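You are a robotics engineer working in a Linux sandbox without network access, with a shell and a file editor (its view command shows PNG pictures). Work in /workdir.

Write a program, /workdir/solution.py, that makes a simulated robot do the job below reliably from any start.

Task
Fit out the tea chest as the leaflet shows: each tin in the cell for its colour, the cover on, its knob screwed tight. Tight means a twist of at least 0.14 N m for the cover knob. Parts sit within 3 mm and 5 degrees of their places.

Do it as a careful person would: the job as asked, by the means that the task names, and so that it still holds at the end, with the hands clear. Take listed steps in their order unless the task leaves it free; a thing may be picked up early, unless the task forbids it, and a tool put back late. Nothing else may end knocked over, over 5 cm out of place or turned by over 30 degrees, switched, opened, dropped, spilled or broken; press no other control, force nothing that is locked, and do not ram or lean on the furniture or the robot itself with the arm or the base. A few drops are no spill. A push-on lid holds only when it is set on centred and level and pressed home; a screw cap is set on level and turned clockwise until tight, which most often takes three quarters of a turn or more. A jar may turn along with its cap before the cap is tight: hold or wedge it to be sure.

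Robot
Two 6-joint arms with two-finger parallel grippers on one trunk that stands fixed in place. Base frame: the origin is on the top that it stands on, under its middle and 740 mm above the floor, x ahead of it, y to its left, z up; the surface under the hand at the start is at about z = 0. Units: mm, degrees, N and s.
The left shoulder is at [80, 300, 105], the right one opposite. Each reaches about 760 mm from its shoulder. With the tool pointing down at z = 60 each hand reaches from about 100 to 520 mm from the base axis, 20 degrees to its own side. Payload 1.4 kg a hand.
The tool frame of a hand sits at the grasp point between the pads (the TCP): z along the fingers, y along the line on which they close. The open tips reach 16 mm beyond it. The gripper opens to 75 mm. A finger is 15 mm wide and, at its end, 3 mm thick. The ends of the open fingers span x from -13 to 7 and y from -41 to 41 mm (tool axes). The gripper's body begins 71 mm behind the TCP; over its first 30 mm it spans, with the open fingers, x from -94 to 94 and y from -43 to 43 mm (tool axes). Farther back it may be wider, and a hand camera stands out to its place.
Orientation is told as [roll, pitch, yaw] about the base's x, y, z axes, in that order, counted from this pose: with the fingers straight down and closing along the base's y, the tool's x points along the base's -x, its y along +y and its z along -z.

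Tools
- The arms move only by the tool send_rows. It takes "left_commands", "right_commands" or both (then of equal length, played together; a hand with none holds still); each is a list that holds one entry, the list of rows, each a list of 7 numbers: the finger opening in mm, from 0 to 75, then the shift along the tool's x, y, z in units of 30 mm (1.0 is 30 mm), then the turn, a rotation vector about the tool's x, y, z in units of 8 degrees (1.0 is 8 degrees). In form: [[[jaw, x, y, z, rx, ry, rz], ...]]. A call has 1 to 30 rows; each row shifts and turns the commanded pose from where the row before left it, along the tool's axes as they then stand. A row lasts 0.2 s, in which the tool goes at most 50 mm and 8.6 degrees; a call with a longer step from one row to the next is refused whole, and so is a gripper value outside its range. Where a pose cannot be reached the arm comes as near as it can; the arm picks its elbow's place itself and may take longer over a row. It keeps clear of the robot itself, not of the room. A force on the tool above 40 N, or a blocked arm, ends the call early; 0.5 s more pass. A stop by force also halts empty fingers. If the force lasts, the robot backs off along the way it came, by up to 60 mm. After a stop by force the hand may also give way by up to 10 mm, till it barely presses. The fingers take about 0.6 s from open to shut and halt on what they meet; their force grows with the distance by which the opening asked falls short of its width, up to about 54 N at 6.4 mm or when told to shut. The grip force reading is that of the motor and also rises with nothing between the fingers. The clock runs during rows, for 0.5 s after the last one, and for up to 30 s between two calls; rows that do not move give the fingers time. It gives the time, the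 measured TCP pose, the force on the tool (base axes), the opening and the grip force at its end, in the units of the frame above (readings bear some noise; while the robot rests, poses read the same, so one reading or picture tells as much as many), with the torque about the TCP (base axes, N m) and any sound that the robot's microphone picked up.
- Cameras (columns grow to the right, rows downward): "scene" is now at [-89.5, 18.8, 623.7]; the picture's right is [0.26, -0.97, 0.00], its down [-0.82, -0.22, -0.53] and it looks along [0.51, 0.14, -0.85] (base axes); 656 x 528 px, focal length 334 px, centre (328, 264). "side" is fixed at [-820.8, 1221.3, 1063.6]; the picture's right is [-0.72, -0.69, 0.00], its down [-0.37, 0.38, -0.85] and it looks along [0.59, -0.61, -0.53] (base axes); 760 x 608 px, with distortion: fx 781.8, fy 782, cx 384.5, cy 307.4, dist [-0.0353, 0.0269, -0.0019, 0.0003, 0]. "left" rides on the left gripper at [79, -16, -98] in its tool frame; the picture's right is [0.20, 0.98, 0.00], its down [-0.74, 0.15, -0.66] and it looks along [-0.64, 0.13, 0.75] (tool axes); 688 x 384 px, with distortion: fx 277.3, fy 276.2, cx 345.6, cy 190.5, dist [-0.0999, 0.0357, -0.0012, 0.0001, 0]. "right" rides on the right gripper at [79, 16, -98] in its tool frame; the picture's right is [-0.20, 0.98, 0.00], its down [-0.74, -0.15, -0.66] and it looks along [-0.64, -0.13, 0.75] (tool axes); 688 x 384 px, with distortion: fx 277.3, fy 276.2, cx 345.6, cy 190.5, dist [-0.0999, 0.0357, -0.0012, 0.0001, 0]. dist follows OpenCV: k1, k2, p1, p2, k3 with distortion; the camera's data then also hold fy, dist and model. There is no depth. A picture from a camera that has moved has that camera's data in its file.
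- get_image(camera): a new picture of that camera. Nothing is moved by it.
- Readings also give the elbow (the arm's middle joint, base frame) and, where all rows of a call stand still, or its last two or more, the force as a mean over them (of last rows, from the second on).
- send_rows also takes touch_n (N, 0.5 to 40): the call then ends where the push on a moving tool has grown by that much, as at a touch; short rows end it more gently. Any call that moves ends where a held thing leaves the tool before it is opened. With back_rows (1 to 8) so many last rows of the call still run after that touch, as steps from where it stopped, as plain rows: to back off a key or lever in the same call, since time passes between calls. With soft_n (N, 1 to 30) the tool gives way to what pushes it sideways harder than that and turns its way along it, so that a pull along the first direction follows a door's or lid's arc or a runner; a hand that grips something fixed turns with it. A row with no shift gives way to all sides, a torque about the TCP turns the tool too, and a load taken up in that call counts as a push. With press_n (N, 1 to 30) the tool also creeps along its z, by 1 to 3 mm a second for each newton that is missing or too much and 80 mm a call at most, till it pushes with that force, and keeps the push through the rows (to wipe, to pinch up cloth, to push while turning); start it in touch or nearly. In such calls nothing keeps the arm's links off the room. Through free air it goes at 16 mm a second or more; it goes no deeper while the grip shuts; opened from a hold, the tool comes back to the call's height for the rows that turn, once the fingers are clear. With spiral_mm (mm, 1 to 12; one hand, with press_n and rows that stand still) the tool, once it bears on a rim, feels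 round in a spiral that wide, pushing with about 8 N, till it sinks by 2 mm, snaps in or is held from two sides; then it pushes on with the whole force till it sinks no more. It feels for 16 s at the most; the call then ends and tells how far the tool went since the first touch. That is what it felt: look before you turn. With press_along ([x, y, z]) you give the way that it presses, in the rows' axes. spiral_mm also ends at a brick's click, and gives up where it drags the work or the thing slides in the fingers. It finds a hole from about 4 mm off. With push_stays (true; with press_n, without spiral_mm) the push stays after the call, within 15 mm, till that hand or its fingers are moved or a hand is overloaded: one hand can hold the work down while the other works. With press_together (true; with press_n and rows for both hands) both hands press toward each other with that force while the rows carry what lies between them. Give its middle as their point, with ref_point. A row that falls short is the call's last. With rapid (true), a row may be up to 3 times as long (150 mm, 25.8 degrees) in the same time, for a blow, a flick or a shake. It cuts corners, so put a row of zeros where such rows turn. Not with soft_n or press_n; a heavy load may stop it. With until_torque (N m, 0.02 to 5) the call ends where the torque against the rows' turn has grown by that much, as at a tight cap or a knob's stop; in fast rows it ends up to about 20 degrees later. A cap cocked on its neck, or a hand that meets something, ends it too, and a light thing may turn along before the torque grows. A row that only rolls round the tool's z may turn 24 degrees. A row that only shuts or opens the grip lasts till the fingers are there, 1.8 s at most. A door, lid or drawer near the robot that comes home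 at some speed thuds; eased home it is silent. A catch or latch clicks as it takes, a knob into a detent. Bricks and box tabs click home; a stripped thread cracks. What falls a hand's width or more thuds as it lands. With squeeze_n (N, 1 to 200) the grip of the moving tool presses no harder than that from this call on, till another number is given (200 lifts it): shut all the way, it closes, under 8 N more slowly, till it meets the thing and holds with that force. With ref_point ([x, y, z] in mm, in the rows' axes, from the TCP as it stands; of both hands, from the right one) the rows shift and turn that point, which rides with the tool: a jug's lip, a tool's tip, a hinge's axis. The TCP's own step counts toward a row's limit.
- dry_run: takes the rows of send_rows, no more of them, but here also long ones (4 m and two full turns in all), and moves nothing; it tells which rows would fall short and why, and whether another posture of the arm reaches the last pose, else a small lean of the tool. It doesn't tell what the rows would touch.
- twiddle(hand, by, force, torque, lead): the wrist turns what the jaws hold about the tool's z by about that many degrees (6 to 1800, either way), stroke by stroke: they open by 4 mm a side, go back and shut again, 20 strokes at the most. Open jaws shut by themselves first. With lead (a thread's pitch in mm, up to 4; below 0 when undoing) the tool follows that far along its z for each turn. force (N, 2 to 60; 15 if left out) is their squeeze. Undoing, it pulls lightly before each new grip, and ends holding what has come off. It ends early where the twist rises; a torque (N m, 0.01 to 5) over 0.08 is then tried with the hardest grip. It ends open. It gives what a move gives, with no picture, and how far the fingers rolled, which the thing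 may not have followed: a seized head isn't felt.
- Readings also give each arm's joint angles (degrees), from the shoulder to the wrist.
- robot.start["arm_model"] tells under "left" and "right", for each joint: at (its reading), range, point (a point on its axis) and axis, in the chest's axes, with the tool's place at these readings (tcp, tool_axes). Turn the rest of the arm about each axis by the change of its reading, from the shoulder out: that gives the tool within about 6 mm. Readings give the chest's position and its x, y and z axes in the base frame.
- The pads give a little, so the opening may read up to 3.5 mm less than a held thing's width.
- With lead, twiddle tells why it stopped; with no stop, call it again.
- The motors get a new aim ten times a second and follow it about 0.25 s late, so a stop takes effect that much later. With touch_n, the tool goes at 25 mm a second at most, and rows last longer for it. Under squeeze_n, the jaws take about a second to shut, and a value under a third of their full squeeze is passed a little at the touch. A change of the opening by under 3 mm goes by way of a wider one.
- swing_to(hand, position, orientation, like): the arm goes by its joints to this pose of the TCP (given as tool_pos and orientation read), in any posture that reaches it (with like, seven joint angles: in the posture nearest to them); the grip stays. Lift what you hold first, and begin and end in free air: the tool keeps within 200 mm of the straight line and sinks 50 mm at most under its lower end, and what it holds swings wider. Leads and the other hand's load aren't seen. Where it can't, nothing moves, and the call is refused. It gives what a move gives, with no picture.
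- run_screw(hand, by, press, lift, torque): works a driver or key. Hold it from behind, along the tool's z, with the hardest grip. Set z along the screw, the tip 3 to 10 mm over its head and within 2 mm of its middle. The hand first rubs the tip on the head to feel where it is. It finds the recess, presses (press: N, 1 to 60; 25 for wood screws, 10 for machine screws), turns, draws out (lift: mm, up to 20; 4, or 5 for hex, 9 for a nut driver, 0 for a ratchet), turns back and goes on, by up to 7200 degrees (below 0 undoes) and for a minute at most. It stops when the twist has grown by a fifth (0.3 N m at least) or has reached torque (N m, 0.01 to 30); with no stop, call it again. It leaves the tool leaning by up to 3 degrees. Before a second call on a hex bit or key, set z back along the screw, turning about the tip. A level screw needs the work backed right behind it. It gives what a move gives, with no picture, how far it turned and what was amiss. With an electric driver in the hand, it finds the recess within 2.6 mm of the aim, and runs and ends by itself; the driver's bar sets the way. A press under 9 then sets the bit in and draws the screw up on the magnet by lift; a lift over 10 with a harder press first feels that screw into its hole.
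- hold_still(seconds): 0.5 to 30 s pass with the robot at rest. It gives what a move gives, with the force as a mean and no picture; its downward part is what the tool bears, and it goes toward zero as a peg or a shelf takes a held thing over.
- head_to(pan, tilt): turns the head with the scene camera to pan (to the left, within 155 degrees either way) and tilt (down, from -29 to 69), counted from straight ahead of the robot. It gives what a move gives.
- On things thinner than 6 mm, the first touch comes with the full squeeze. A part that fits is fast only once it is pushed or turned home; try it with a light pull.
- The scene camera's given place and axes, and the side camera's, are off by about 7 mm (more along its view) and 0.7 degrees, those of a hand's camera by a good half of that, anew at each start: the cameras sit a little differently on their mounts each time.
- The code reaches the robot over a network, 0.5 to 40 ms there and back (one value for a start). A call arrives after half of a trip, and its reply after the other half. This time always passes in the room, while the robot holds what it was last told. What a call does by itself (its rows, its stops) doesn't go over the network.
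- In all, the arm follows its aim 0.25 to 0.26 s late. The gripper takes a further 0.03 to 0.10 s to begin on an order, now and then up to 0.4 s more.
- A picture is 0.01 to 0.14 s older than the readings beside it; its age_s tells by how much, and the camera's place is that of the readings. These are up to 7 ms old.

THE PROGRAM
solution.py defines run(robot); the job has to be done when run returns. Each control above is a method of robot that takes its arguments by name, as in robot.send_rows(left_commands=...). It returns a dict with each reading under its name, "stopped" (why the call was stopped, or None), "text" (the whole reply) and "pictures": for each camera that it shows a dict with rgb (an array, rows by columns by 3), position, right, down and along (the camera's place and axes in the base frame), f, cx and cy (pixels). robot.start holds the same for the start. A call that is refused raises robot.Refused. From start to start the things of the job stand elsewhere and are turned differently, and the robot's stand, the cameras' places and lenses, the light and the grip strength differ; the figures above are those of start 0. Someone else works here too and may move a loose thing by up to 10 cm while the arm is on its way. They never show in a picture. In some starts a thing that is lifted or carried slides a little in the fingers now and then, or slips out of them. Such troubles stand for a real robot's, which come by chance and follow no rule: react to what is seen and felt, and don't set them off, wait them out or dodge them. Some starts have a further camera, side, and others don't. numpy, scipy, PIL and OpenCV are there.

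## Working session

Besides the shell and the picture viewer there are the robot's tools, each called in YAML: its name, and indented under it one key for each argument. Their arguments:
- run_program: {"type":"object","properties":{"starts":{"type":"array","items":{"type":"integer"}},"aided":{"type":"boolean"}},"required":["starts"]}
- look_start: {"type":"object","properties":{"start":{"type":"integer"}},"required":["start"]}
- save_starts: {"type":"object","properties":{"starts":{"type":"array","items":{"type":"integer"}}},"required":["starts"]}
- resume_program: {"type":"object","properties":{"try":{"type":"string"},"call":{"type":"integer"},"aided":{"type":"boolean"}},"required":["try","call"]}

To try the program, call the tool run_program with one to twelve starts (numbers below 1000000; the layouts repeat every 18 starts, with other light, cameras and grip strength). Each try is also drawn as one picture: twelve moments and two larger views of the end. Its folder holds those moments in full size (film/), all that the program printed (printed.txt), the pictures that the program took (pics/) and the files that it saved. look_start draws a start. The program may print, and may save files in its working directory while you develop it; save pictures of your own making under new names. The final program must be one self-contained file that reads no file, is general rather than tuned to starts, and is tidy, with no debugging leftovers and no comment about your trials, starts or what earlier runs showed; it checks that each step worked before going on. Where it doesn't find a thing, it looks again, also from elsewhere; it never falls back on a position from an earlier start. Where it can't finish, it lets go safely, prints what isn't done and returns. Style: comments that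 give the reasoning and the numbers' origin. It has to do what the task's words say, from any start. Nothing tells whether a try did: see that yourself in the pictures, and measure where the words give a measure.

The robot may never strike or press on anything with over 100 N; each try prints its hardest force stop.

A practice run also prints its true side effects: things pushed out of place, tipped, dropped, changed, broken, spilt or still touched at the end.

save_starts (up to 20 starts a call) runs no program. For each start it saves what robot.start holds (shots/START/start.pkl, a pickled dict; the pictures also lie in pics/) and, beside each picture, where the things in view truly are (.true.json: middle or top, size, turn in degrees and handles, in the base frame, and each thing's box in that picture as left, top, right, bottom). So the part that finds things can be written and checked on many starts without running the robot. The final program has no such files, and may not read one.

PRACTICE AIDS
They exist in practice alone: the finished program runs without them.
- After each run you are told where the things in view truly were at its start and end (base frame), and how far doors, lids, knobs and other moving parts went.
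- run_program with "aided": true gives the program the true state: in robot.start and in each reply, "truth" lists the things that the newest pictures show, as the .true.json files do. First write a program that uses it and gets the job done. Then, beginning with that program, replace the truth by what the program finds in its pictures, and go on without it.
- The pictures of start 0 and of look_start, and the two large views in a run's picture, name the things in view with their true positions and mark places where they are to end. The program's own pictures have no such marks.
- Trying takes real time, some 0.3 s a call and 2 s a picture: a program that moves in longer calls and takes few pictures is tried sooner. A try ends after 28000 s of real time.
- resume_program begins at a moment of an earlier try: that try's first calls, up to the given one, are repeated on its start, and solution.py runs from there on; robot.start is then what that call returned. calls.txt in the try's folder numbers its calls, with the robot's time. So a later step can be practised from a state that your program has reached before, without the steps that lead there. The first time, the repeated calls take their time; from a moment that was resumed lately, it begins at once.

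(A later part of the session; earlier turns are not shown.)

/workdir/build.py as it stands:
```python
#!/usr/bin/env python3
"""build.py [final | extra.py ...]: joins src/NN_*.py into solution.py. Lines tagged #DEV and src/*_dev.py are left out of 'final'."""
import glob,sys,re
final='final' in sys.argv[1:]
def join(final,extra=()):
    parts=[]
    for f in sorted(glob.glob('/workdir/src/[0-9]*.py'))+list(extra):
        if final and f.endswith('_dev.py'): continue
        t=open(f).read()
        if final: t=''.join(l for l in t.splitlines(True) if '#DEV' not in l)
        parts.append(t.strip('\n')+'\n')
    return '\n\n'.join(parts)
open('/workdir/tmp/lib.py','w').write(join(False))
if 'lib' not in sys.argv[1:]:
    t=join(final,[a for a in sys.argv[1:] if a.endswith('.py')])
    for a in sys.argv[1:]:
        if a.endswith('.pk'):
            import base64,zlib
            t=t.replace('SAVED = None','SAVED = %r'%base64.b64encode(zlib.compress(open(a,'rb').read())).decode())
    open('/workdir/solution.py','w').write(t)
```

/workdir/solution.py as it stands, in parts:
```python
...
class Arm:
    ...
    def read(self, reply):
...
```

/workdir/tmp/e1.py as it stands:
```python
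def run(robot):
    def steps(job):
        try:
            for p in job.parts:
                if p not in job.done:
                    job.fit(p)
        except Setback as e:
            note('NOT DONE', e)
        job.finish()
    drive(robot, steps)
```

```bash
cd /workdir && cat src/70_handling.py
```

```text
# ---------------------------------------------------------------- picking and putting

# One carry: a hold (see there) is taken on the part at its start and let go at its goal.
Move = collections.namedtuple("Move", "cost arm hold start goal")


class Handling(Bench):
    """Chooses holds, takes parts up and sets them down."""

    HOVER = 38.0  # over a hold: the tips are then about 20 mm over the part

    # ------------------------------------------------------------ planning

    @property
    def holder(self):
        return next((arm for arm in self.arms if arm.load), None)

    def holds(self, part):
        """The holds on a part; if it is in a hand, first the one that it has now."""
        return ([inverse(self.holder.grip)] if self.holder else []) + part.holds()

    def options(self, part, pose, opening, rise):
        """For each arm and hold that works on a part at a pose, and also a rise above it:
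        how awkward that is, and on which twin of the pose it is least so."""
        twins, options = part.twins(pose), {}
        tools = np.array(twins)[None] @ np.array(self.holds(part))[:, None]
        # The hand comes from above, and its pads lean by 30 degrees at most.
        fair = np.argwhere((tools[..., 2, 2] < -0.45) & (np.abs(tools[..., 2, 1]) < 0.51))
        for arm in self.arms:
            trials = []
            for number, twin in fair:
                tool = tools[number, twin]
                low = arm.calibration.joints(tool)
                if leeway(low) > 3:
                    room = min(leeway(low), leeway(arm.calibration.joints(drawn_off(tool, rise))))
                    if room > 3 and arm.spares_foot(low):
                        cost = 12 / room + 15 * (1 + tool[2, 2]) + 8 * abs(tool[2, 1])
                        cost += sum(8 * np.exp(-length(low - joints) / 25)
                                    for one, joints in self.mishaps if one is arm)
                        trials.append((low, cost, number, twins[twin]))
            if trials:
                near = [thing for thing in self.obstacles(arm, part) if thing.distance(pose[:3, 3]) < 400]
                gaps = arm.gaps([trial[0] for trial in trials], near, opening)
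                for (_, cost, number, twin), gap in zip(trials, gaps.T):
                    cost += (6 * np.exp(-gap / 3) + 1.5 * np.exp(-gap / 12)).sum()
                    if gap.min() > 0.5 and cost < options.get((arm, number), [np.inf])[0]:
                        options[arm, number] = cost, twin
        return options

    def best_move(self, part, taking, leaving):
        holds = self.holds(part)
        return min((Move(taking[key][0] + leaving[key][0], key[0], holds[key[1]], taking[key][1], leaving[key][1])
                    for key in taking if key in leaving),
                   key=lambda move: move.cost, default=Move(np.inf, *[None] * 4))

    def free_spots(self, part, count):
        """Level places in front of the robot with much room around them, far apart and in easy
        reach. The first one suits both arms."""
        spots = self.spots[::7]
        spots = spots[(self.board.distance(spots) < 70) & (spots[:, 0] > 150)]
        level = np.ptp(self.grounded(spots[:, None] + 50 * circle(8))[..., 2], axis=1) == 0
        reach = np.array([length((spots - shoulder(arm.side))[:, :2]) for arm in self.arms])
        around = [thing for thing in self.obstacles(self.arms[0], part) if thing not in (self.worktop, self.board)]
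        room = np.min([thing.distance(spots + 20 * Z) for thing in around], 0)
        worth = np.minimum(room, 110) - np.abs(reach - 370).min(0) / 6 - 1000 * ~(level & (room > 45))
        chosen = [spots[(worth - np.maximum(reach.max(0) - 430, 0) / 2).argmax()]]
        while len(chosen) < count:
            worth = worth - 100 * np.exp(-length(spots - chosen[-1]) / 120)
            chosen.append(spots[worth.argmax()])
        return chosen

    def plan(self, part):
        """The first move of the easiest way home, and whether it ends there. Where no hold
        serves at both ends, the part is set down on the way: upright, or else lying."""
        taking = ({(self.holder, 0): (0, part.pose)} if self.holder
                  else self.options(part, part.pose, part.WIDE, self.HOVER))
        home = self.options(part, self.chest.pose @ part.home, part.LOOSE, part.ABOVE)
        best = self.best_move(part, taking, home)
        total, is_home, stops = best.cost, True, [(home, 0)]
        note('plan', part.name, len(taking), len(home), '%.1f' % best.cost)  #DEV
        for rests, bearable in ((part.rests(), 20), (part.upsets(), 32)):
            if total < bearable or not isinstance(part, Turned):
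                break
            onward = list(stops)
            for spot, rest in itertools.product(self.free_spots(part, 4), rests):
                stop = self.options(part, frame(spot) @ rest, part.WIDE, self.HOVER)
                rest_cost = 5 + min(self.best_move(part, stop, later).cost + more for later, more in onward)
                move = self.best_move(part, taking, stop)
                stops.append((stop, rest_cost))
                if move.cost + rest_cost < total:
                    best, total, is_home = move, move.cost + rest_cost, False
        if total == np.inf:
            raise Setback("no hold brings the %s to its place" % part.name)
        note('  ->', best.arm.name, 'home' if is_home else (best.goal[:3, 3], best.goal[:3, 2]), '%.1f' % total, 'tilt %.0f' % angle_between(best.hold[:3, 2], -Z), best.hold[:3, 3], best.arm.calibration.joints(best.start @ best.hold).round(), best.arm.calibration.joints(best.goal @ best.hold).round())  #DEV
        return best, is_home

    # ------------------------------------------------------------ measuring on the way

    def refit(self, part, view, scale=1.0):
        """Corrects a part's pose from a close view. False if it isn't about there."""
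        fit = Fit(part, [view], part.pose, part.DOUBT * scale, self.things(part))
        note('refit', part.name, change_between(part.pose, fit.pose), fit.count, 'merit %.2f share %.2f exposed %.2f' % (fit.merit, fit.share, fit.exposed))  #DEV
        # A glare may bleach it and the fingers may hide much of it, so its edges count most.
        is_there = fit.merit > part.ENOUGH or fit.share > 0.65 and fit.merit > 0.15
        if is_there:
            part.pose = fit.pose
        return is_there

    def refit_chest(self, view):
        """The chest stands loose, and what is left of the arm's error differs from place to
        place, so it is measured again wherever something goes in."""
        chest = self.chest
        level = frame([*chest.place[:2], BOARD_TOP], spin(heading(chest.pose[:3, 0]) * Z))
        fit = Fit(chest, [view], level, [3, 3, 1.5, 0.35, 0.35, 1], self.things(chest))
        note('chest', change_between(level, fit.pose), fit.count, '%.2f' % fit.share, np.sqrt(np.diag(fit.spread)))  #DEV
        if fit.count < 30 or fit.share < 0.45:
            return False
        chest.pose = fit.pose
        return True

    def refit_load(self, arm, view):
        part = arm.load
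        for scale in (1, [4, 1, 4, 1, 4, 1]):  # the wider search is for a slide in the fingers
            fit = Fit(part, [view], part.pose, part.HELD_DOUBT * scale, self.things(part))
            if fit.share > 0.7:
                break
        note('load', part.name, change_between(part.pose, fit.pose), fit.count, '%.2f' % fit.share, np.sqrt(np.diag(fit.spread)), 'w', arm.opening)  #DEV
        if fit.share > 0.45:
            part.pose, arm.grip = fit.pose, inverse(arm.tool) @ fit.pose
        return fit.share > 0.45

    # ------------------------------------------------------------ taking and leaving

    def check_neighbours(self, part, view):
        """Someone may have moved a thing next to the part, and so perhaps under the hand."""
        for other in self.parts:
            if other.pose is not None and other is not part and other.distance(part.place) < 170:
                fit = Fit(other, [view], other.pose, other.DOUBT, self.things(other))
                note('   neighbour', other.name, '%.2f %.2f' % (fit.exposed, fit.merit)) if fit.exposed > 0.4 and fit.merit < 0.4 else 0  #DEV
                if fit.exposed > 0.7 and fit.merit < 0.1:
                    raise Missing(other)

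    def take(self, part, move):
        """Looks at a part from close by, grips it and lifts it."""
        arm, part.pose = move.arm, move.start
        hover = arm.reach(drawn_off(part.pose @ move.hold, self.HOVER))
        # The wider the fingers are open, the less of the part they hide.
        openings = np.linspace(OPEN, part.WIDE, 5)
        gaps = [arm.clearances([hover], self.obstacles(arm, part), opening)[0] for opening in openings]
        arm.jaw = openings[np.minimum(gaps, 14).argmax()]
        self.travel(arm, arm.lifted(hover, 20))
        for _ in range(3):
            expected = part.pose
            arm.glide(drawn_off(part.pose @ move.hold, self.HOVER))
            view = self.hand_view(arm)
            if not self.refit(part, view):
                raise Missing(part)
            if part.is_near(part.pose, expected, 4, 4):
                break
        self.check_neighbours(part, view)
        arm.jaw, tool = part.WIDE, part.pose @ move.hold
        arm.settle(drawn_off(tool, self.HOVER - 15), TIP * Z, 2.0)
        arm.glide(tool, 40)
        miss = change_between(tool, arm.tool)
        note('at hold', miss)  #DEV
        if length(miss[:3]) > 6:
            raise Setback("the fingers don't get round the %s" % part.name)
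        if length(miss[[0, 2]]) > 1.5:
            arm.settle(tool, TIP * Z, 1.0)
        before, self.origin = arm.tool, part.pose
        arm.set_jaw(0)
        note('gripped', arm.opening, change_between(before, arm.tool))  #DEV
        if arm.is_empty:
            raise Missing(part)
        # Closing centres the part between the pads, and leaves it as it was along them.
        along = change_between(before, tool) * [1, 0, 1, 0, 1, 0]
        arm.bear(part, nudged(np.eye(4), along) @ inverse(move.hold))
        if part in self.dividers and part.rails:
            self.racks.append(Thing("rack", part.pose, part.rails))
            part.rails = []
        arm.glide(drawn_off(arm.tool, self.HOVER - 8), 50)

    def let_go(self, arm, opening, rise):
        """Takes the strain off the arm, so that it doesn't spring, opens and draws off."""
        arm.relax()
        arm.bear(None)
        arm.set_jaw(opening)
        arm.glide(drawn_off(arm.tool, rise), 50)

    def set_down(self, arm, goal):
        part = arm.load
        self.travel(arm, arm.reach(drawn_off(goal @ inverse(arm.grip), self.HOVER - 8)))
        self.refit_load(arm, self.hand_view(arm))
        tool = goal @ inverse(arm.grip)
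        arm.glide(raised(tool, 6))
        arm.push([raised(tool, -7)], 4)
        self.let_go(arm, part.WIDE, self.HOVER)
```

```bash
cd /workdir && cat src/80_job.py
```

```text
# ---------------------------------------------------------------- the job


class Job(Handling):
    """The leaflet's steps."""

    def home_of(self, part, model):
        return part.twin_like(self.chest.pose @ part.home, model)

    def measure(self, arm):
        view = self.hand_view(arm)
        if not self.refit_load(arm, view):
            raise Setback("the %s doesn't sit in the fingers as it did" % arm.load.name)
        if not self.refit_chest(view):
            raise Missing(self.chest)

    def insert_divider(self, arm, home):
        """The grooves leave 0.6 mm a side, less than the arm can be aimed. So one end is
        dipped inside the chest and rubbed along the wall until it snaps into its groove;
        then the other end is swung about it until that drops in too."""
        divider = arm.load
        span, corner = 2 * divider.half, np.array([divider.half, 0, -divider.HALF_HEIGHT])

        def aim(along, aside, height, far_aside, far_height):
            """The tool's pose that puts the two lower corners so far from their places."""
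            turn = spin(np.degrees([0, far_height - height, aside - far_aside]) / span)
            return home @ frame(corner + [along, aside, height], turn) @ frame(-corner) @ inverse(arm.grip)

        def state():
            corners = np.array([corner, corner * [-1, 1, 1]])
            near, far = carry(inverse(home) @ divider.pose, corners) - corners
            note('   state', np.r_[near, far[1:]].round(1), 'F', (arm.force @ home[:3, :3]).round(1))  #DEV
            return np.r_[near, far[1:]]

        self.travel(arm, arm.reach(aim(-14, 0, 58, 0, 82)))
        arm.glide(aim(-14, 0, 48, 0, 70))
        self.measure(arm)
        home = self.home_of(divider, home)
        arm.settle(aim(-12, 0, 44, 0, 66), carry(arm.grip, corner), 2.0)
        state()
        arm.settle(aim(-10, 0, 31, 0, 54), carry(arm.grip, corner), 1.0)
        state()
        arm.push([aim(4, 0, 31, 0, 54)], 4)
        state()
        for width in (4, 7, 10):
            ends = []
            for side in (width, -width, width):
                arm.push([aim(5, side, 31, side, 54)], 4)
                ends.append(state()[1])
            if abs(ends[2] - ends[1]) < 3 and state()[0] > -3:
                break
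        else:
            raise Setback("the %s doesn't find its groove" % divider.name)
        groove = np.mean(ends[1:])
        for width in (4, 8, 12):
            arm.push([aim(5, groove, 31, groove, 44)], 3)
            state()
            for side, far in ((0, 34), (width, 30), (-width, 28), (width, 26), (0, 24)):
                arm.push([aim(5, groove, 31, groove + side, far)], 4)
                state()
            if state()[4] < 33.5:
                break
        else:
            raise Setback("the far end of the %s doesn't find its groove" % divider.name)
        far = state()[3]
        for height in (20, 10, 0, -8):
            arm.push([aim(0, groove, height, far, height)], 3)
            state()
        for depth in (-8, -14, -20):
            if state()[[2, 4]].max() < 3:
                break
            arm.push([aim(a, groove + b, depth, far + b, depth - 8) for a, b in ((6, 0), (0, 6), (-6, 0), (0, -6), (0, 0))], 2)
        if state()[[2, 4]].max() > 4:
            raise Setback("the %s doesn't go all the way down" % divider.name)
        self.let_go(arm, divider.LOOSE, 40)

    def lower_tin(self, arm, home):
        tin = arm.load
        others = [carry(self.chest.pose, other.home[:3, 3]) for other in self.done if other in self.tins]
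        away = sum((unit(home[:3, 3] - place) for place in others if length(home[:3, 3] - place) < 70), np.zeros(3))
        self.travel(arm, arm.reach(frame(12 * away + (tin.ABOVE + 4) * Z) @ home @ inverse(arm.grip)))
        arm.glide(raised(home @ inverse(arm.grip), tin.ABOVE))
        self.measure(arm)
        tool = self.home_of(tin, home) @ inverse(arm.grip)
        foot = carry(arm.grip, -35 * Z)
        for _ in range(4):
            arm.settle(raised(tool, 44), foot, 0.9)
            arm.push([raised(tool, 26)], 4)
            miss = carry(arm.tool, foot) - carry(tool, foot)
            note('   tin', miss)  #DEV
            if miss[2] < 32:
                break
            arm.glide(raised(tool, 48))
        else:
            raise Setback("the %s doesn't go into its cell" % tin.name)
        arm.push([raised(tool, -5)], 5)
        note('   tin', carry(arm.tool, foot) - carry(tool, foot))  #DEV
        self.let_go(arm, tin.LOOSE, 32)

    def measure_tins(self):
        """From over the cover's stud, the tins hide nearly all of the chest. So they are
        measured in it once more, from the side, and their lids then stand in for it."""
        chest, places = self.chest, collections.defaultdict(list)
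        for view in self.close_views(chest.place + 60 * Z, distances=(200, 280)):
            if self.refit_chest(view):
                for tin in self.tins:
                    chest.single_out(tin)
                    self.refit(tin, view, [0.5, 0.5, 0.3, 0.1, 0.1, 1])
                    places[tin].append(carry(inverse(chest.pose), tin.place))
                    tin.pose = chest.pose @ frame(np.median(places[tin], 0))
                    chest.take_in(tin)

    def lower_cover(self, arm, home):
        cover = arm.load
        self.travel(arm, arm.reach(raised(home @ inverse(arm.grip), cover.ABOVE)))
        self.measure(arm)
        arm.settle(raised(self.home_of(cover, home) @ inverse(arm.grip), 76), arm.grip[:3, 3], 3)
        for _ in range(6):
            arm.glide(raised(self.home_of(cover, home) @ inverse(arm.grip), 50), 40)
            self.measure(arm)
            home = self.home_of(cover, home)
            tool = home @ inverse(arm.grip)
            arm.settle(raised(tool, 44), arm.grip[:3, 3], 0.6)
            arm.push([raised(tool, 28)], 6)
            miss = change_between(home, cover.pose)
            note('   cover', miss, arm.force)  #DEV
            if miss[2] < 33:
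                break
        else:
            raise Setback("the cover doesn't go over the chest")
        arm.push([raised(tool, -12)], 8)
        note('   cover', change_between(home, cover.pose), arm.force)  #DEV
        self.let_go(arm, cover.LOOSE, 32)

    def lower_knob(self, arm, home):
        """Sets the knob on the stud and gives it a first turn, so that it stays there."""
        knob = arm.load
        self.travel(arm, arm.reach(raised(home @ inverse(arm.grip), knob.ABOVE)))
        for _ in range(4):
            view = self.hand_view(arm)
            if not self.refit_load(arm, view):
                raise Missing(knob)
            self.refit(self.cover, view, 0.6)
            home = knob.twin_like(self.seat(), home)
            tool = home @ inverse(arm.grip)
            arm.settle(raised(tool, 17), carry(arm.grip, -16 * Z), 0.6)
            arm.push([raised(tool, 10), raised(tool, -2)], 4)
            miss = change_between(home, knob.pose)
            note('   knob', miss, arm.force)  #DEV
            if miss[2] < 9.5 and length(miss[:2]) < 3.5:
                break
            arm.glide(raised(tool, knob.ABOVE - 8))
        else:
            raise Setback("the knob doesn't go over the stud")
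        tools = self.stroke(arm, raised(home, 2), inverse(arm.grip), 0)
        arm.push(tools, 2)
        self.let_go(arm, knob.LOOSE, 25)

    def seat(self):
        return self.cover.pose @ inverse(self.cover.home) @ self.knob.home

    def stroke(self, arm, seat, grasp, widest=80):
        """The tool's poses for as long a clockwise turn about the stud as the arm can make."""
        obstacles = self.obstacles(arm, self.knob)

        def is_free(tool):
            joints = arm.calibration.joints(tool)
            return (min(leeway(joints), leeway(arm.calibration.joints(raised(tool, 30)))) > 2
                    and arm.clearances([joints], obstacles, self.knob.LOOSE)[0] > 3)

        def sweep(yaws):
            return list(itertools.takewhile(is_free, (seat @ frame(axes=spin(yaw * Z)) @ grasp for yaw in yaws)))

        return sweep(range(8, widest + 1, 8))[::-1] + [seat @ grasp] + sweep(range(-8, -81, -8))

    def screw_knob(self):
        """Runs the knob down its six turns of thread, and then tightens it."""
        knob, seat = self.knob, self.seat()
        arm = min(self.arms, key=lambda one: length(seat[:3, 3] - carry(one.calibration.foot(), shoulder(one.side))))
        seat = frame(seat[:3, 3] + 2 * Z, spin(heading(shoulder(arm.side) - seat[:3, 3]) * Z))
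        grasp = max((hold(7 * Z, 6 * Z, tilt) for tilt in range(0, 31, 5)),
                    key=lambda one: len(self.stroke(arm, seat, one)))
        tools = self.stroke(arm, seat, grasp)
        note('screw', arm.name, len(tools), angle_between(grasp[:3, 2], -Z), arm.reach(tools[0]), arm.reach(tools[-1]))  #DEV
        arm.jaw = knob.WIDE
        self.travel(arm, arm.reach(raised(seat @ grasp, 30)))
        if self.refit(knob, self.hand_view(arm)):
            seat[:2, 3] = knob.place[:2]
            tools = self.stroke(arm, seat, grasp)
        arm.glide(seat @ grasp)
        back = tools[len(tools) // 2::-1]
        for _ in range(math.ceil(3300 / (8 * len(tools)))):
            arm.move([arm.reach(tool) for tool in back], 200)
            arm.set_jaw(0, squeeze_n=20)
            arm.push(tools[1:], 1)
            twist, back = arm.moment[2], tools[::-1]
            note('   stroke', twist, '%.2f' % (arm.aim - arm.joints)[5], arm.opening, change_between(tools[-1], arm.tool))  #DEV
            if arm.is_empty:
                raise Missing(knob)
            arm.set_jaw(knob.LOOSE, squeeze_n=200)
            if twist > 0.15 or 8 * (len(tools) - 1) * (_ + 1) > 2160:
                arm.move([arm.reach(tool) for tool in back[:len(back) // 2]], 200)
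                if self.tighten(arm, seat, grasp):
                    arm.glide(raised(arm.tool, 30), 50)
                    return
                back = tools[len(tools) // 2::-1]
        raise Setback("the knob doesn't get tight")

    def tighten(self, arm, seat, grasp):
        arm.settle(seat @ grasp, 0 * Z, 1.5)
        arm.set_jaw(0)
        twists = []
        for yaw in np.arange(-1.5, -30, -1.5):
            arm.push([seat @ frame(axes=spin(yaw * Z)) @ grasp], 2)
            twists.append(arm.moment[2])
            if twists[-1] > 0.4 or len(twists) > 4 and max(twists) < 0.17:
                break
        note('   tighten', np.array(twists))  #DEV
        arm.relax()
        arm.set_jaw(self.knob.LOOSE)
        return twists[-1] > 0.4 or np.median(twists) > 0.24

    def confirm(self, part, view):
        """Checks in a picture that a part, now let go, sits at its place."""
        if part is self.knob:
            home = raised(self.seat(), 3)
        else:
            self.refit_chest(view)
            home = self.chest.pose @ part.home
        part.pose = home = part.twin_like(home, part.pose)
        seen = self.refit(part, view)
        note('confirm', part.name, seen, change_between(home, part.pose))  #DEV

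    def bring(self, part):
        for _ in range(5):
            move, is_home = self.plan(part)
            if not self.holder:
                self.take(part, move)
                checkpoint(self, 'held ' + part.name)  #DEV
            if is_home:
                put = {Divider: self.insert_divider, Tin: self.lower_tin, Cover: self.lower_cover,
                       Knob: self.lower_knob}[type(part)]
                put(move.arm, move.goal)
                return self.confirm(part, self.hand_view(move.arm))
            self.set_down(move.arm, move.goal)
        raise Setback("the %s doesn't come into a hold that takes it to its place" % part.name)

    def recover(self, missing):
        """Gets the hands out of whatever they were at, and looks for a thing that went missing."""
        for arm in self.arms:
            if not arm.load and arm.jaw == 0:
                arm.set_jaw(min(arm.opening + 10, OPEN), squeeze_n=200)
            if arm.tool[2, 3] < 140:
                arm.move([arm.lifted(arm.joints, height) for height in (15, 30, 45)], 50)
        checkpoint(self, 'recover')  #DEV
        if self.holder:
            self.refit_load(self.holder, self.hand_view(self.holder))
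        if missing and not any(arm.load is missing for arm in self.arms):
            self.find_again(missing)

    def persist(self, step, part):
        """Does a step, and after each setback looks again and begins it anew."""
        self.mishaps, setback = [], Missing(part) if part.pose is None else None
        for _ in range(8):
            try:
                if setback:
                    self.recover(setback.thing)
                return step()
            except Setback as latest:
                note('SETBACK', latest, truth(part.name))  #DEV
                setback = latest
                if not setback.thing:
                    self.mishaps += [(arm, arm.joints) for arm in self.arms]
        raise setback

    def fit(self, part):
        if part is self.cover:
            self.measure_tins()
        self.persist(lambda: self.bring(part), part)
        if part is self.knob:
            checkpoint(self, 'on stud')  #DEV
            self.persist(self.screw_knob, part)
        elif part is not self.cover:
            self.chest.take_in(part)
        self.done.append(part)
        checkpoint(self, part.name)  #DEV

    def finish(self):
        """Puts back what is still in a hand, and takes the hands out of the way."""
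        arm = self.holder
        for _ in range(3):
            with contextlib.suppress(Setback):
                self.recover(None)
                if self.holder:
                    self.set_down(arm, self.origin)
                for one in self.arms:
                    self.rest(one)
                return


def run(robot):
    job = Job(robot)
    try:
        job.survey()
        for part in job.parts:
            job.fit(part)
    except (Setback, robot.Refused) as trouble:
        left = [part.name for part in job.parts if part not in job.done]
        print("Gave up: %s. Not done: %s." % (trouble, ", ".join(left)))
    job.finish()
```

```bash
cd /workdir && ./build.py tmp/e1.py && python3 -c "import ast;ast.parse(open('solution.py').read())"
```

```text
(no output)
```

run_program:
  starts: [18,20,21,23,24,26]
  aided: true

```text
start 18: the program ran to its end; ended at 660 s after 485 calls; force stops 0; side effects: none; picture: runs/023_start18/film.png
truly, at the start (base frame, mm): long divider middle [478.0, 215.0, 27.0], turned -90.0 degrees; short divider middle [248.0, 515.0, 27.0], turned -90.0 degrees; short divider middle [293.0, 515.0, 27.0], turned -90.0 degrees; short divider middle [338.0, 515.0, 27.0], turned -90.0 degrees; breakfast tea tin middle [126.0, 46.0, 35.0], turned 77.0 degrees; ginger tea tin middle [184.0, 146.0, 39.0], turned 102.0 degrees; lemon tea tin middle [103.0, -155.0, 35.0], turned -39.0 degrees; mint tea tin middle [367.0, 40.0, 43.0], turned 157.0 degrees; jasmine tea tin middle [443.0, -28.0, 43.0], turned -178.0 degrees; earl grey tea tin middle [246.0, -280.0, 35.0], turned 57.0 degrees; berry tea tin middle [294.0, -55.0, 43.0], turned -80.0 degrees; assam tea tin middle [206.0, 0.0, 43.0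], turned 179.0 degrees; chest cover middle [443.0, 507.0, 56.0], turned -90.0 degrees; cover knob middle [119.0, 503.0, 16.0], turned -10.0 degrees; tea chest middle [338.0, 215.0, 33.0], turned -90.0 degrees; prep board middle [363.0, 215.0, 11.0], turned -90.0 degrees
truly, at the end (base frame, mm): long divider middle [338.0, 216.0, 37.0], turned 90.0 degrees; short divider middle [337.0, 159.0, 37.0], turned -180.0 degrees; short divider middle [338.0, 215.0, 37.0], turned -180.0 degrees; short divider middle [338.0, 272.0, 37.0], turned 180.0 degrees; breakfast tea tin middle [365.0, 298.0, 53.0], turned 150.0 degrees; ginger tea tin middle [367.0, 244.0, 53.0], turned -23.0 degrees; lemon tea tin middle [364.0, 188.0, 53.0], turned 22.0 degrees; mint tea tin middle [365.0, 131.0, 53.0], turned 178.0 degrees; jasmine tea tin middle [310.0, 301.0, 53.0], turned -140.0 degrees; earl grey tea tin middle [310.0, 246.0, 53.0], turned 163.0 degrees; berry tea tin middle [310.0, 185.0, 53.0], turned -44.0 degrees; assam tea tin middle [98.0, -9.0, 24.0], turned -141.0 degrees; chest cover middle [443.0, 507.0, 56.0], turned -90.0 degrees; cover knob middle [119.0, 503.0, 16.0], turned -10.0 degrees; tea chest middle [338.0, 215.0, 33.0], turned -90.0 degrees; prep board middle [363.0, 215.0, 11.0], turned -90.0 degrees

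start 20: the program ran to its end; ended at 987 s after 640 calls; force stops 0; side effects: none; picture: runs/023_start20/film.png
truly, at the start (base frame, mm): long divider middle [478.0, -185.0, 27.0], turned -90.0 degrees; short divider middle [248.0, 115.0, 27.0], turned -90.0 degrees; short divider middle [293.0, 115.0, 27.0], turned -90.0 degrees; short divider middle [338.0, 115.0, 27.0], turned -90.0 degrees; breakfast tea tin middle [427.0, -544.0, 43.0], turned 105.0 degrees; ginger tea tin middle [215.0, -332.0, 43.0], turned -119.0 degrees; lemon tea tin middle [153.0, -605.0, 24.0], turned 88.0 degrees; mint tea tin middle [315.0, -571.0, 43.0], turned 118.0 degrees; jasmine tea tin middle [515.0, -482.0, 43.0], turned -5.0 degrees; earl grey tea tin middle [155.0, -512.0, 24.0], turned 89.0 degrees; berry tea tin middle [257.0, -413.0, 43.0], turned 38.0 degrees; assam tea tin middle [415.0, -453.0, 43.0], turned -27.0 degrees; chest cover middle [443.0, 107.0, 56.0], turned -90.0 degrees; cover knob middle [86.0, -91.0, 16.0], turned 54.0 degrees; tea chest middle [338.0, -185.0, 33.0], turned -90.0 degrees; prep board middle [363.0, -185.0, 11.0], turned -90.0 degrees
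truly, at the end (base frame, mm): long divider middle [338.0, -185.0, 37.0], turned -90.0 degrees; short divider middle [338.0, -241.0, 37.0], turned -180.0 degrees; short divider middle [337.0, -185.0, 37.0], turned 180.0 degrees; short divider middle [338.0, -129.0, 37.0], turned -180.0 degrees; breakfast tea tin middle [366.0, -101.0, 53.0], turned -154.0 degrees; ginger tea tin middle [365.0, -159.0, 53.0], turned 2.0 degrees; lemon tea tin middle [367.0, -213.0, 53.0], turned -24.0 degrees; mint tea tin middle [365.0, -268.0, 53.0], turned 90.0 degrees; jasmine tea tin middle [309.0, -100.0, 53.0], turned 41.0 degrees; earl grey tea tin middle [309.0, -157.0, 53.0], turned -64.0 degrees; berry tea tin middle [309.0, -213.0, 53.0], turned 37.0 degrees; assam tea tin middle [308.0, -269.0, 53.0], turned -45.0 degrees; chest cover middle [338.0, -185.0, 66.0], turned -91.0 degrees; cover knob middle [338.0, -185.0, 117.0], turned 18.0 degrees; tea chest middle [338.0, -185.0, 33.0], turned -90.0 degrees; prep board middle [363.0, -185.0, 11.0], turned -90.0 degrees

start 21: the program ran to its end; ended at 988 s after 621 calls; force stops 0; side effects: none; picture: runs/023_start21/film.png
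truly, at the start (base frame, mm): long divider middle [478.0, 215.0, 27.0], turned -90.0 degrees; short divider middle [248.0, 515.0, 27.0], turned -90.0 degrees; short divider middle [293.0, 515.0, 27.0], turned -90.0 degrees; short divider middle [338.0, 515.0, 27.0], turned -90.0 degrees; breakfast tea tin middle [337.0, -200.0, 43.0], turned -178.0 degrees; ginger tea tin middle [336.0, -12.0, 43.0], turned 73.0 degrees; lemon tea tin middle [216.0, -55.0, 43.0], turned 54.0 degrees; mint tea tin middle [310.0, -106.0, 43.0], turned -126.0 degrees; jasmine tea tin middle [138.0, 28.0, 35.0], turned -27.0 degrees; earl grey tea tin middle [482.0, 15.0, 43.0], turned -95.0 degrees; berry tea tin middle [518.0, -138.0, 43.0], turned 101.0 degrees; assam tea tin middle [171.0, 272.0, 35.0], turned -84.0 degrees; chest cover middle [449.0, 578.0, 56.0], turned 105.0 degrees; cover knob middle [352.0, 387.0, 24.0], turned 136.0 degrees; tea chest middle [338.0, 215.0, 33.0], turned -90.0 degrees; prep board middle [363.0, 215.0, 11.0], turned -90.0 degrees
truly, at the end (base frame, mm): long divider middle [339.0, 213.0, 37.0], turned -90.0 degrees; short divider middle [339.0, 158.0, 37.0], turned 180.0 degrees; short divider middle [339.0, 269.0, 37.0], turned 180.0 degrees; short divider middle [339.0, 213.0, 37.0], turned 180.0 degrees; breakfast tea tin middle [369.0, 299.0, 53.0], turned -171.0 degrees; ginger tea tin middle [369.0, 239.0, 53.0], turned -1.0 degrees; lemon tea tin middle [369.0, 184.0, 53.0], turned 34.0 degrees; mint tea tin middle [367.0, 130.0, 53.0], turned -125.0 degrees; jasmine tea tin middle [314.0, 295.0, 53.0], turned 77.0 degrees; earl grey tea tin middle [309.0, 243.0, 53.0], turned -131.0 degrees; berry tea tin middle [313.0, 187.0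, 53.0], turned 154.0 degrees; assam tea tin middle [151.0, 301.0, 24.0], turned -132.0 degrees; chest cover middle [449.0, 578.0, 56.0], turned 105.0 degrees; cover knob middle [352.0, 387.0, 24.0], turned 136.0 degrees; tea chest middle [339.0, 213.0, 33.0], turned -90.0 degrees; prep board middle [363.0, 215.0, 11.0], turned -90.0 degrees

start 23: the program ran to its end; ended at 740 s after 491 calls; force stops 0; side effects: none; picture: runs/023_start23/film.png
truly, at the start (base frame, mm): long divider middle [478.0, 15.0, 27.0], turned -90.0 degrees; short divider middle [248.0, 315.0, 27.0], turned -90.0 degrees; short divider middle [293.0, 315.0, 27.0], turned -90.0 degrees; short divider middle [338.0, 315.0, 27.0], turned -90.0 degrees; breakfast tea tin middle [372.0, -159.0, 43.0], turned -110.0 degrees; ginger tea tin middle [211.0, -121.0, 43.0], turned 80.0 degrees; lemon tea tin middle [116.0, -191.0, 35.0], turned -79.0 degrees; mint tea tin middle [256.0, -260.0, 43.0], turned -163.0 degrees; jasmine tea tin middle [268.0, -469.0, 24.0], turned -176.0 degrees; earl grey tea tin middle [481.0, -293.0, 43.0], turned 93.0 degrees; berry tea tin middle [156.0, -290.0, 35.0], turned -123.0 degrees; assam tea tin middle [453.0, -366.0, 43.0], turned -68.0 degrees; chest cover middle [519.0, 369.0, 56.0], turned -35.0 degrees; cover knob middle [132.0, 262.0, 16.0], turned 150.0 degrees; prep board middle [363.0, 15.0, 11.0], turned -90.0 degrees; tea chest middle [338.0, 15.0, 33.0], turned -90.0 degrees
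truly, at the end (base frame, mm): long divider middle [338.0, 16.0, 37.0], turned -90.0 degrees; short divider middle [338.0, -40.0, 37.0], turned -180.0 degrees; short divider middle [338.0, 71.0, 37.0], turned 180.0 degrees; short divider middle [338.0, 15.0, 37.0], turned 180.0 degrees; breakfast tea tin middle [366.0, 100.0, 53.0], turned -151.0 degrees; ginger tea tin middle [365.0, 45.0, 53.0], turned 92.0 degrees; lemon tea tin middle [365.0, -13.0, 53.0], turned -28.0 degrees; mint tea tin middle [364.0, -69.0, 53.0], turned -132.0 degrees; jasmine tea tin middle [312.0, 101.0, 53.0], turned 108.0 degrees; earl grey tea tin middle [312.0, 44.0, 53.0], turned -34.0 degrees; berry tea tin middle [156.0, -290.0, 35.0], turned -123.0 degrees; assam tea tin middle [453.0, -366.0, 43.0], turned -68.0 degrees; chest cover middle [519.0, 369.0, 56.0], turned -35.0 degrees; cover knob middle [132.0, 262.0, 16.0], turned 150.0 degrees; tea chest middle [338.0, 16.0, 33.0], turned -90.0 degrees; prep board middle [363.0, 15.0, 11.0], turned -90.0 degrees

start 24: the program ran to its end; ended at 347 s after 257 calls; force stops 0; side effects: none; picture: runs/023_start24/film.png
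truly, at the start (base frame, mm): long divider middle [478.0, 115.0, 27.0], turned -90.0 degrees; short divider middle [248.0, 415.0, 27.0], turned -90.0 degrees; short divider middle [293.0, 415.0, 27.0], turned -90.0 degrees; short divider middle [338.0, 415.0, 27.0], turned -90.0 degrees; breakfast tea tin middle [522.0, -164.0, 43.0], turned -96.0 degrees; ginger tea tin middle [229.0, -236.0, 43.0], turned 23.0 degrees; lemon tea tin middle [131.0, -139.0, 35.0], turned 176.0 degrees; mint tea tin middle [181.0, -23.0, 39.0], turned 118.0 degrees; jasmine tea tin middle [420.0, -113.0, 43.0], turned -119.0 degrees; earl grey tea tin middle [257.0, -341.0, 39.0], turned -58.0 degrees; berry tea tin middle [392.0, -341.0, 35.0], turned 85.0 degrees; assam tea tin middle [457.0, -238.0, 43.0], turned 57.0 degrees; chest cover middle [478.0, 471.0, 54.0], turned -93.0 degrees; cover knob middle [324.0, 515.0, 24.0], turned 24.0 degrees; sugar pot middle [155.0, 867.0, 26.0], turned -125.0 degrees; sugar pot lid middle [255.0, 867.0, 15.0], turned -90.0 degrees
truly, at the end (base frame, mm): long divider middle [338.0, 115.0, 37.0], turned -90.0 degrees; short divider middle [248.0, 406.0, 27.0], turned -89.0 degrees; short divider middle [338.0, 171.0, 37.0], turned -180.0 degrees; short divider middle [337.0, 115.0, 37.0], turned -180.0 degrees; breakfast tea tin middle [522.0, -164.0, 43.0], turned -96.0 degrees; ginger tea tin middle [229.0, -236.0, 43.0], turned 23.0 degrees; lemon tea tin middle [131.0, -139.0, 35.0], turned 176.0 degrees; mint tea tin middle [180.0, -23.0, 39.0], turned 118.0 degrees; jasmine tea tin middle [420.0, -113.0, 43.0], turned -119.0 degrees; earl grey tea tin middle [257.0, -341.0, 39.0], turned -58.0 degrees; berry tea tin middle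 [392.0, -341.0, 35.0], turned 85.0 degrees; assam tea tin middle [457.0, -238.0, 43.0], turned 57.0 degrees; chest cover middle [478.0, 471.0, 54.0], turned -93.0 degrees; cover knob middle [324.0, 515.0, 24.0], turned 24.0 degrees; tea chest middle [338.0, 115.0, 33.0], turned -90.0 degrees; prep board middle [363.0, 115.0, 11.0], turned -90.0 degrees

start 26: the program ran to its end; ended at 388 s after 279 calls; force stops 0; side effects: none; picture: runs/023_start26/film.png
truly, at the start (base frame, mm): long divider middle [478.0, -85.0, 27.0], turned -90.0 degrees; short divider middle [248.0, 215.0, 27.0], turned -90.0 degrees; short divider middle [293.0, 215.0, 27.0], turned -90.0 degrees; short divider middle [338.0, 215.0, 27.0], turned -90.0 degrees; breakfast tea tin middle [156.0, -296.0, 35.0], turned 164.0 degrees; ginger tea tin middle [461.0, -277.0, 43.0], turned -85.0 degrees; lemon tea tin middle [352.0, -374.0, 43.0], turned -53.0 degrees; mint tea tin middle [368.0, -567.0, 24.0], turned -180.0 degrees; jasmine tea tin middle [182.0, -94.0, 39.0], turned -121.0 degrees; earl grey tea tin middle [567.0, -400.0, 24.0], turned -93.0 degrees; berry tea tin middle [445.0, -487.0, 43.0], turned 173.0 degrees; assam tea tin middle [122.0, -195.0, 35.0], turned 104.0 degrees; chest cover middle [534.0, 248.0, 55.0], turned 4.0 degrees; cover knob middle [205.0, 108.0, 24.0], turned -156.0 degrees; prep board middle [363.0, -85.0, 11.0], turned -90.0 degrees; tea chest middle [338.0, -85.0, 33.0], turned -90.0 degrees
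truly, at the end (base frame, mm): long divider middle [337.0, -85.0, 37.0], turned -90.0 degrees; short divider middle [338.0, -141.0, 37.0], turned 180.0 degrees; short divider middle [337.0, -85.0, 37.0], turned 0.0 degrees; short divider middle [337.0, -29.0, 37.0], turned 0.0 degrees; breakfast tea tin middle [156.0, -296.0, 35.0], turned 164.0 degrees; ginger tea tin middle [461.0, -277.0, 43.0], turned -85.0 degrees; lemon tea tin middle [352.0, -374.0, 43.0], turned -53.0 degrees; mint tea tin middle [368.0, -567.0, 24.0], turned -180.0 degrees; jasmine tea tin middle [182.0, -94.0, 39.0], turned -121.0 degrees; earl grey tea tin middle [567.0, -400.0, 24.0], turned -93.0 degrees; berry tea tin middle [445.0, -487.0, 43.0], turned 173.0 degrees; assam tea tin middle [122.0, -195.0, 35.0], turned 104.0 degrees; chest cover middle [534.0, 248.0, 55.0], turned 4.0 degrees; cover knob middle [205.0, 108.0, 24.0], turned -156.0 degrees; tea chest middle [337.0, -85.0, 33.0], turned -90.0 degrees; prep board middle [363.0, -85.0, 11.0], turned -90.0 degrees
```

```bash
cd /workdir && H=24 W=190 ./sm 023; grep -h END runs/023*/log.txt
```

```text
== 023_start18: [422 574] berry tin
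[368 494] REPLY send_rows None {'left hand out of reach, approached as far as the arm can': 'row 15 (row 15: the arm would meet the other arm; short by 12 mm and 1 degrees)'}
[368 494] SETBACK the left arm fell short [([246, -280, 35], 57, 0)]
[436 591] REPLY send_rows stopped in row 8 (left hand): the held thing left the tool {'stopped in row 8 (left hand)': 'the held thing left the tool; the commanded pose is now the measured on
[436 591] SETBACK the assam tin isn't where it was expected [([89, -13, 24], -142, 90)]
[485 660] SETBACK there is no free way for the right arm [([98, -9, 24], -141, 90)]
TypeError: 'NoneType' object is not subscriptable
== 023_start20: [639 985] knob real
[338 477] SETBACK the jasmine tin isn't where it was expected [([515, -482, 43], -5, 0)]
== 023_start21: [502 692] berry tin
[227 311] SETBACK the short divider 3 isn't where it was expected [([248, 515, 27], -90, 0), ([338, 270, 37], 180, 0), ([337, 214, 37], -180, 0)]
[309 410] REPLY send_rows stopped in row 10 (left hand): the held thing left the tool {'stopped in row 10 (left hand)': 'the held thing left the tool; the commanded pose is now the measured 
[309 410] SETBACK the ginger tin isn't where it was expected [([426, 27, 32], 22, 90)]
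[329 454] SETBACK the fingers don't get round the ginger tin [([423, 25, 32], 22, 90)]
[512 710] REPLY send_rows stopped in row 11 (left hand): the held thing left the tool {'stopped in row 11 (left hand)': 'the held thing left the tool; the commanded pose is now the measured 
[512 710] SETBACK the assam tin isn't where it was expected [([148, 298, 24], -133, 90)]
[527 738] SETBACK there is no free way for the right arm [([148, 298, 24], -133, 90)]
[527 738] SETBACK there is no free way for the right arm [([148, 298, 24], -133, 90)]
[532 775] SETBACK the assam tin isn't where it was expected [([148, 298, 24], -133, 90)]
[562 843] SETBACK the fingers don't get round the assam tin [([146, 296, 24], -133, 90)]
[585 894] SETBACK something holds the left arm back [([151, 301, 24], -132, 90)]
[599 940] SETBACK the fingers don't get round the assam tin [([151, 301, 24], -132, 90)]
[619 984] SETBACK something holds the left arm back [([151, 301, 24], -132, 90)]
[619 984] NOT DONE something holds the left arm back
== 023_start23: [481 692] earl grey
[291 389] SETBACK there is no free way for the right arm [([116, -191, 35], -79, 0)]
[292 395] SETBACK there is no free way for the right arm [([116, -191, 35], -79, 0)]
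[292 395] SETBACK there is no free way for the right arm [([116, -191, 35], -79, 0)]
[292 395] SETBACK there is no free way for the right arm [([116, -191, 35], -79, 0)]
[292 395] SETBACK there is no free way for the right arm [([116, -191, 35], -79, 0)]
[298 422] REPLY send_rows None {'right hand out of reach, approached as far as the arm can': "row 3 (row 3: the arm would meet the robot's body; short by 7 mm and 0 degrees)"}
[298 422] SETBACK the right arm fell short [([116, -191, 35], -79, 0)]
[383 537] heard': 'thud'
[383 537] SETBACK the earl grey tin isn't where it was expected [([489, -226, 32], -102, 90)]
[489 706] REPLY send_rows None {'right hand out of reach, approached as far as the arm can': "row 2 (row 2: the arm would meet the robot's body; short by 9 mm and 1 degrees)"}
[489 706] SETBACK the right arm fell short [([156, -290, 35], -123, 0)]
[490 708] SETBACK there is no free way for the right arm [([156, -290, 35], -123, 0)]
[490 708] SETBACK there is no free way for the right arm [([156, -290, 35], -123, 0)]
[490 708] SETBACK there is no free way for the right arm [([156, -290, 35], -123, 0)]
[490 708] SETBACK there is no free way for the right arm [([156, -290, 35], -123, 0)]
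[490 708] SETBACK there is no free way for the right arm [([156, -290, 35], -123, 0)]
[490 708] SETBACK there is no free way for the right arm [([156, -290, 35], -123, 0)]
[490 708] SETBACK there is no free way for the right arm [([156, -290, 35], -123, 0)]
[490 708] NOT DONE there is no free way for the right arm
== 023_start24: [219 306] short divider
[231 323] SETBACK the short divider 3 doesn't sit in the fingers as it did [([376, 59, 101], 180, 12), ([338, 171, 37], -180, 0), ([337, 115, 37], -180, 0)]
[234 325] SETBACK no hold brings the short divider 3 to its place [([375, 59, 144], 180, 12), ([338, 171, 37], -180, 0), ([337, 115, 37], -180, 0)]
[236 326] SETBACK no hold brings the short divider 3 to its place [([375, 59, 145], 180, 12), ([338, 171, 37], -180, 0), ([337, 115, 37], -180, 0)]
[238 327] SETBACK no hold brings the short divider 3 to its place [([375, 59, 145], 180, 12), ([338, 171, 37], -180, 0), ([337, 115, 37], -180, 0)]
[240 328] SETBACK no hold brings the short divider 3 to its place [([375, 59, 145], 180, 12), ([338, 171, 37], -180, 0), ([337, 115, 37], -180, 0)]
[242 329] SETBACK no hold brings the short divider 3 to its place [([375, 59, 145], 180, 12), ([338, 171, 37], -180, 0), ([337, 115, 37], -180, 0)]
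[244 330] SETBACK no hold brings the short divider 3 to its place [([376, 58, 145], 180, 12), ([338, 171, 37], -180, 0), ([337, 115, 37], -180, 0)]
[246 331] SETBACK no hold brings the short divider 3 to its place [([376, 58, 145], 180, 12), ([338, 171, 37], -180, 0), ([337, 115, 37], -180, 0)]
[246 331] NOT DONE no hold brings the short divider 3 to its place
== 023_start26: [261 366] short divider
[262 370] REPLY send_rows stopped in row 7 (right hand): the arm was blocked (arm near the robot's body) {'stops so far': 1
[262 370] SETBACK the right arm stopped in row 7 (right hand): the arm was blocked (arm near the robot's body) [([156, -296, 35], 164, 0)]
[263 372] REPLY send_rows None {'stops so far': 1}
[264 376] REPLY send_rows None {'stops so far': 1}
[265 377] REPLY send_rows None {'stops so far': 1}
[266 378] REPLY send_rows None {'stops so far': 1}
[268 379] REPLY send_rows None {'stops so far': 1}
[269 380] REPLY send_rows None {'stops so far': 1}
[270 380] REPLY send_rows None {'right hand out of reach, approached as far as the arm can': "row 1 (row 1: the arm would meet the robot's body; short by 6 mm and 0 degrees)", 'stops so far'
[270 380] SETBACK the right arm fell short [([156, -296, 35], 164, 0)]
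[271 382] REPLY send_rows None {'right hand out of reach, approached as far as the arm can': "row 2 (row 2: the arm would meet the robot's body; short by 9 mm and 1 degrees)", 'stops so far'
[271 382] SETBACK the right arm fell short [([156, -296, 35], 164, 0)]
[272 382] REPLY send_rows None {'right hand out of reach, approached as far as the arm can': "row 1 (row 1: the arm would meet the robot's body; short by 9 mm and 1 degrees)", 'stops so far'
[272 382] SETBACK the right arm fell short [([156, -296, 35], 164, 0)]
[273 383] REPLY send_rows None {'right hand out of reach, approached as far as the arm can': "row 1 (row 1: the arm would meet the robot's body; short by 9 mm and 1 degrees)", 'stops so far'
[273 383] SETBACK the right arm fell short [([156, -296, 35], 164, 0)]
[274 384] REPLY send_rows None {'right hand out of reach, approached as far as the arm can': "row 1 (row 1: the arm would meet the robot's body; short by 9 mm and 1 degrees)", 'stops so far'
[274 384] SETBACK the right arm fell short [([156, -296, 35], 164, 0)]
[275 385] REPLY send_rows None {'right hand out of reach, approached as far as the arm can': "row 1 (row 1: the arm would meet the robot's body; short by 9 mm and 1 degrees)", 'stops so far'
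[275 385] SETBACK the right arm fell short [([156, -296, 35], 164, 0)]
[276 385] REPLY send_rows None {'right hand out of reach, approached as far as the arm can': "row 1 (row 1: the arm would meet the robot's body; short by 9 mm and 1 degrees)", 'stops so far'
[276 385] SETBACK the right arm fell short [([156, -296, 35], 164, 0)]
[276 385] NOT DONE the right arm fell short
[277 386] REPLY send_rows None {'right hand out of reach, approached as far as the arm can': "row 1 (row 1: the arm would meet the robot's body; short by 9 mm and 1 degrees)", 'stops so far'
[485 660] END real 757 cpu 133
[640 987] END real 1099 cpu 224
[621 988] END real 1163 cpu 354
[491 740] END real 924 cpu 237
[257 347] END real 501 cpu 85
[279 388] END real 547 cpu 94
```

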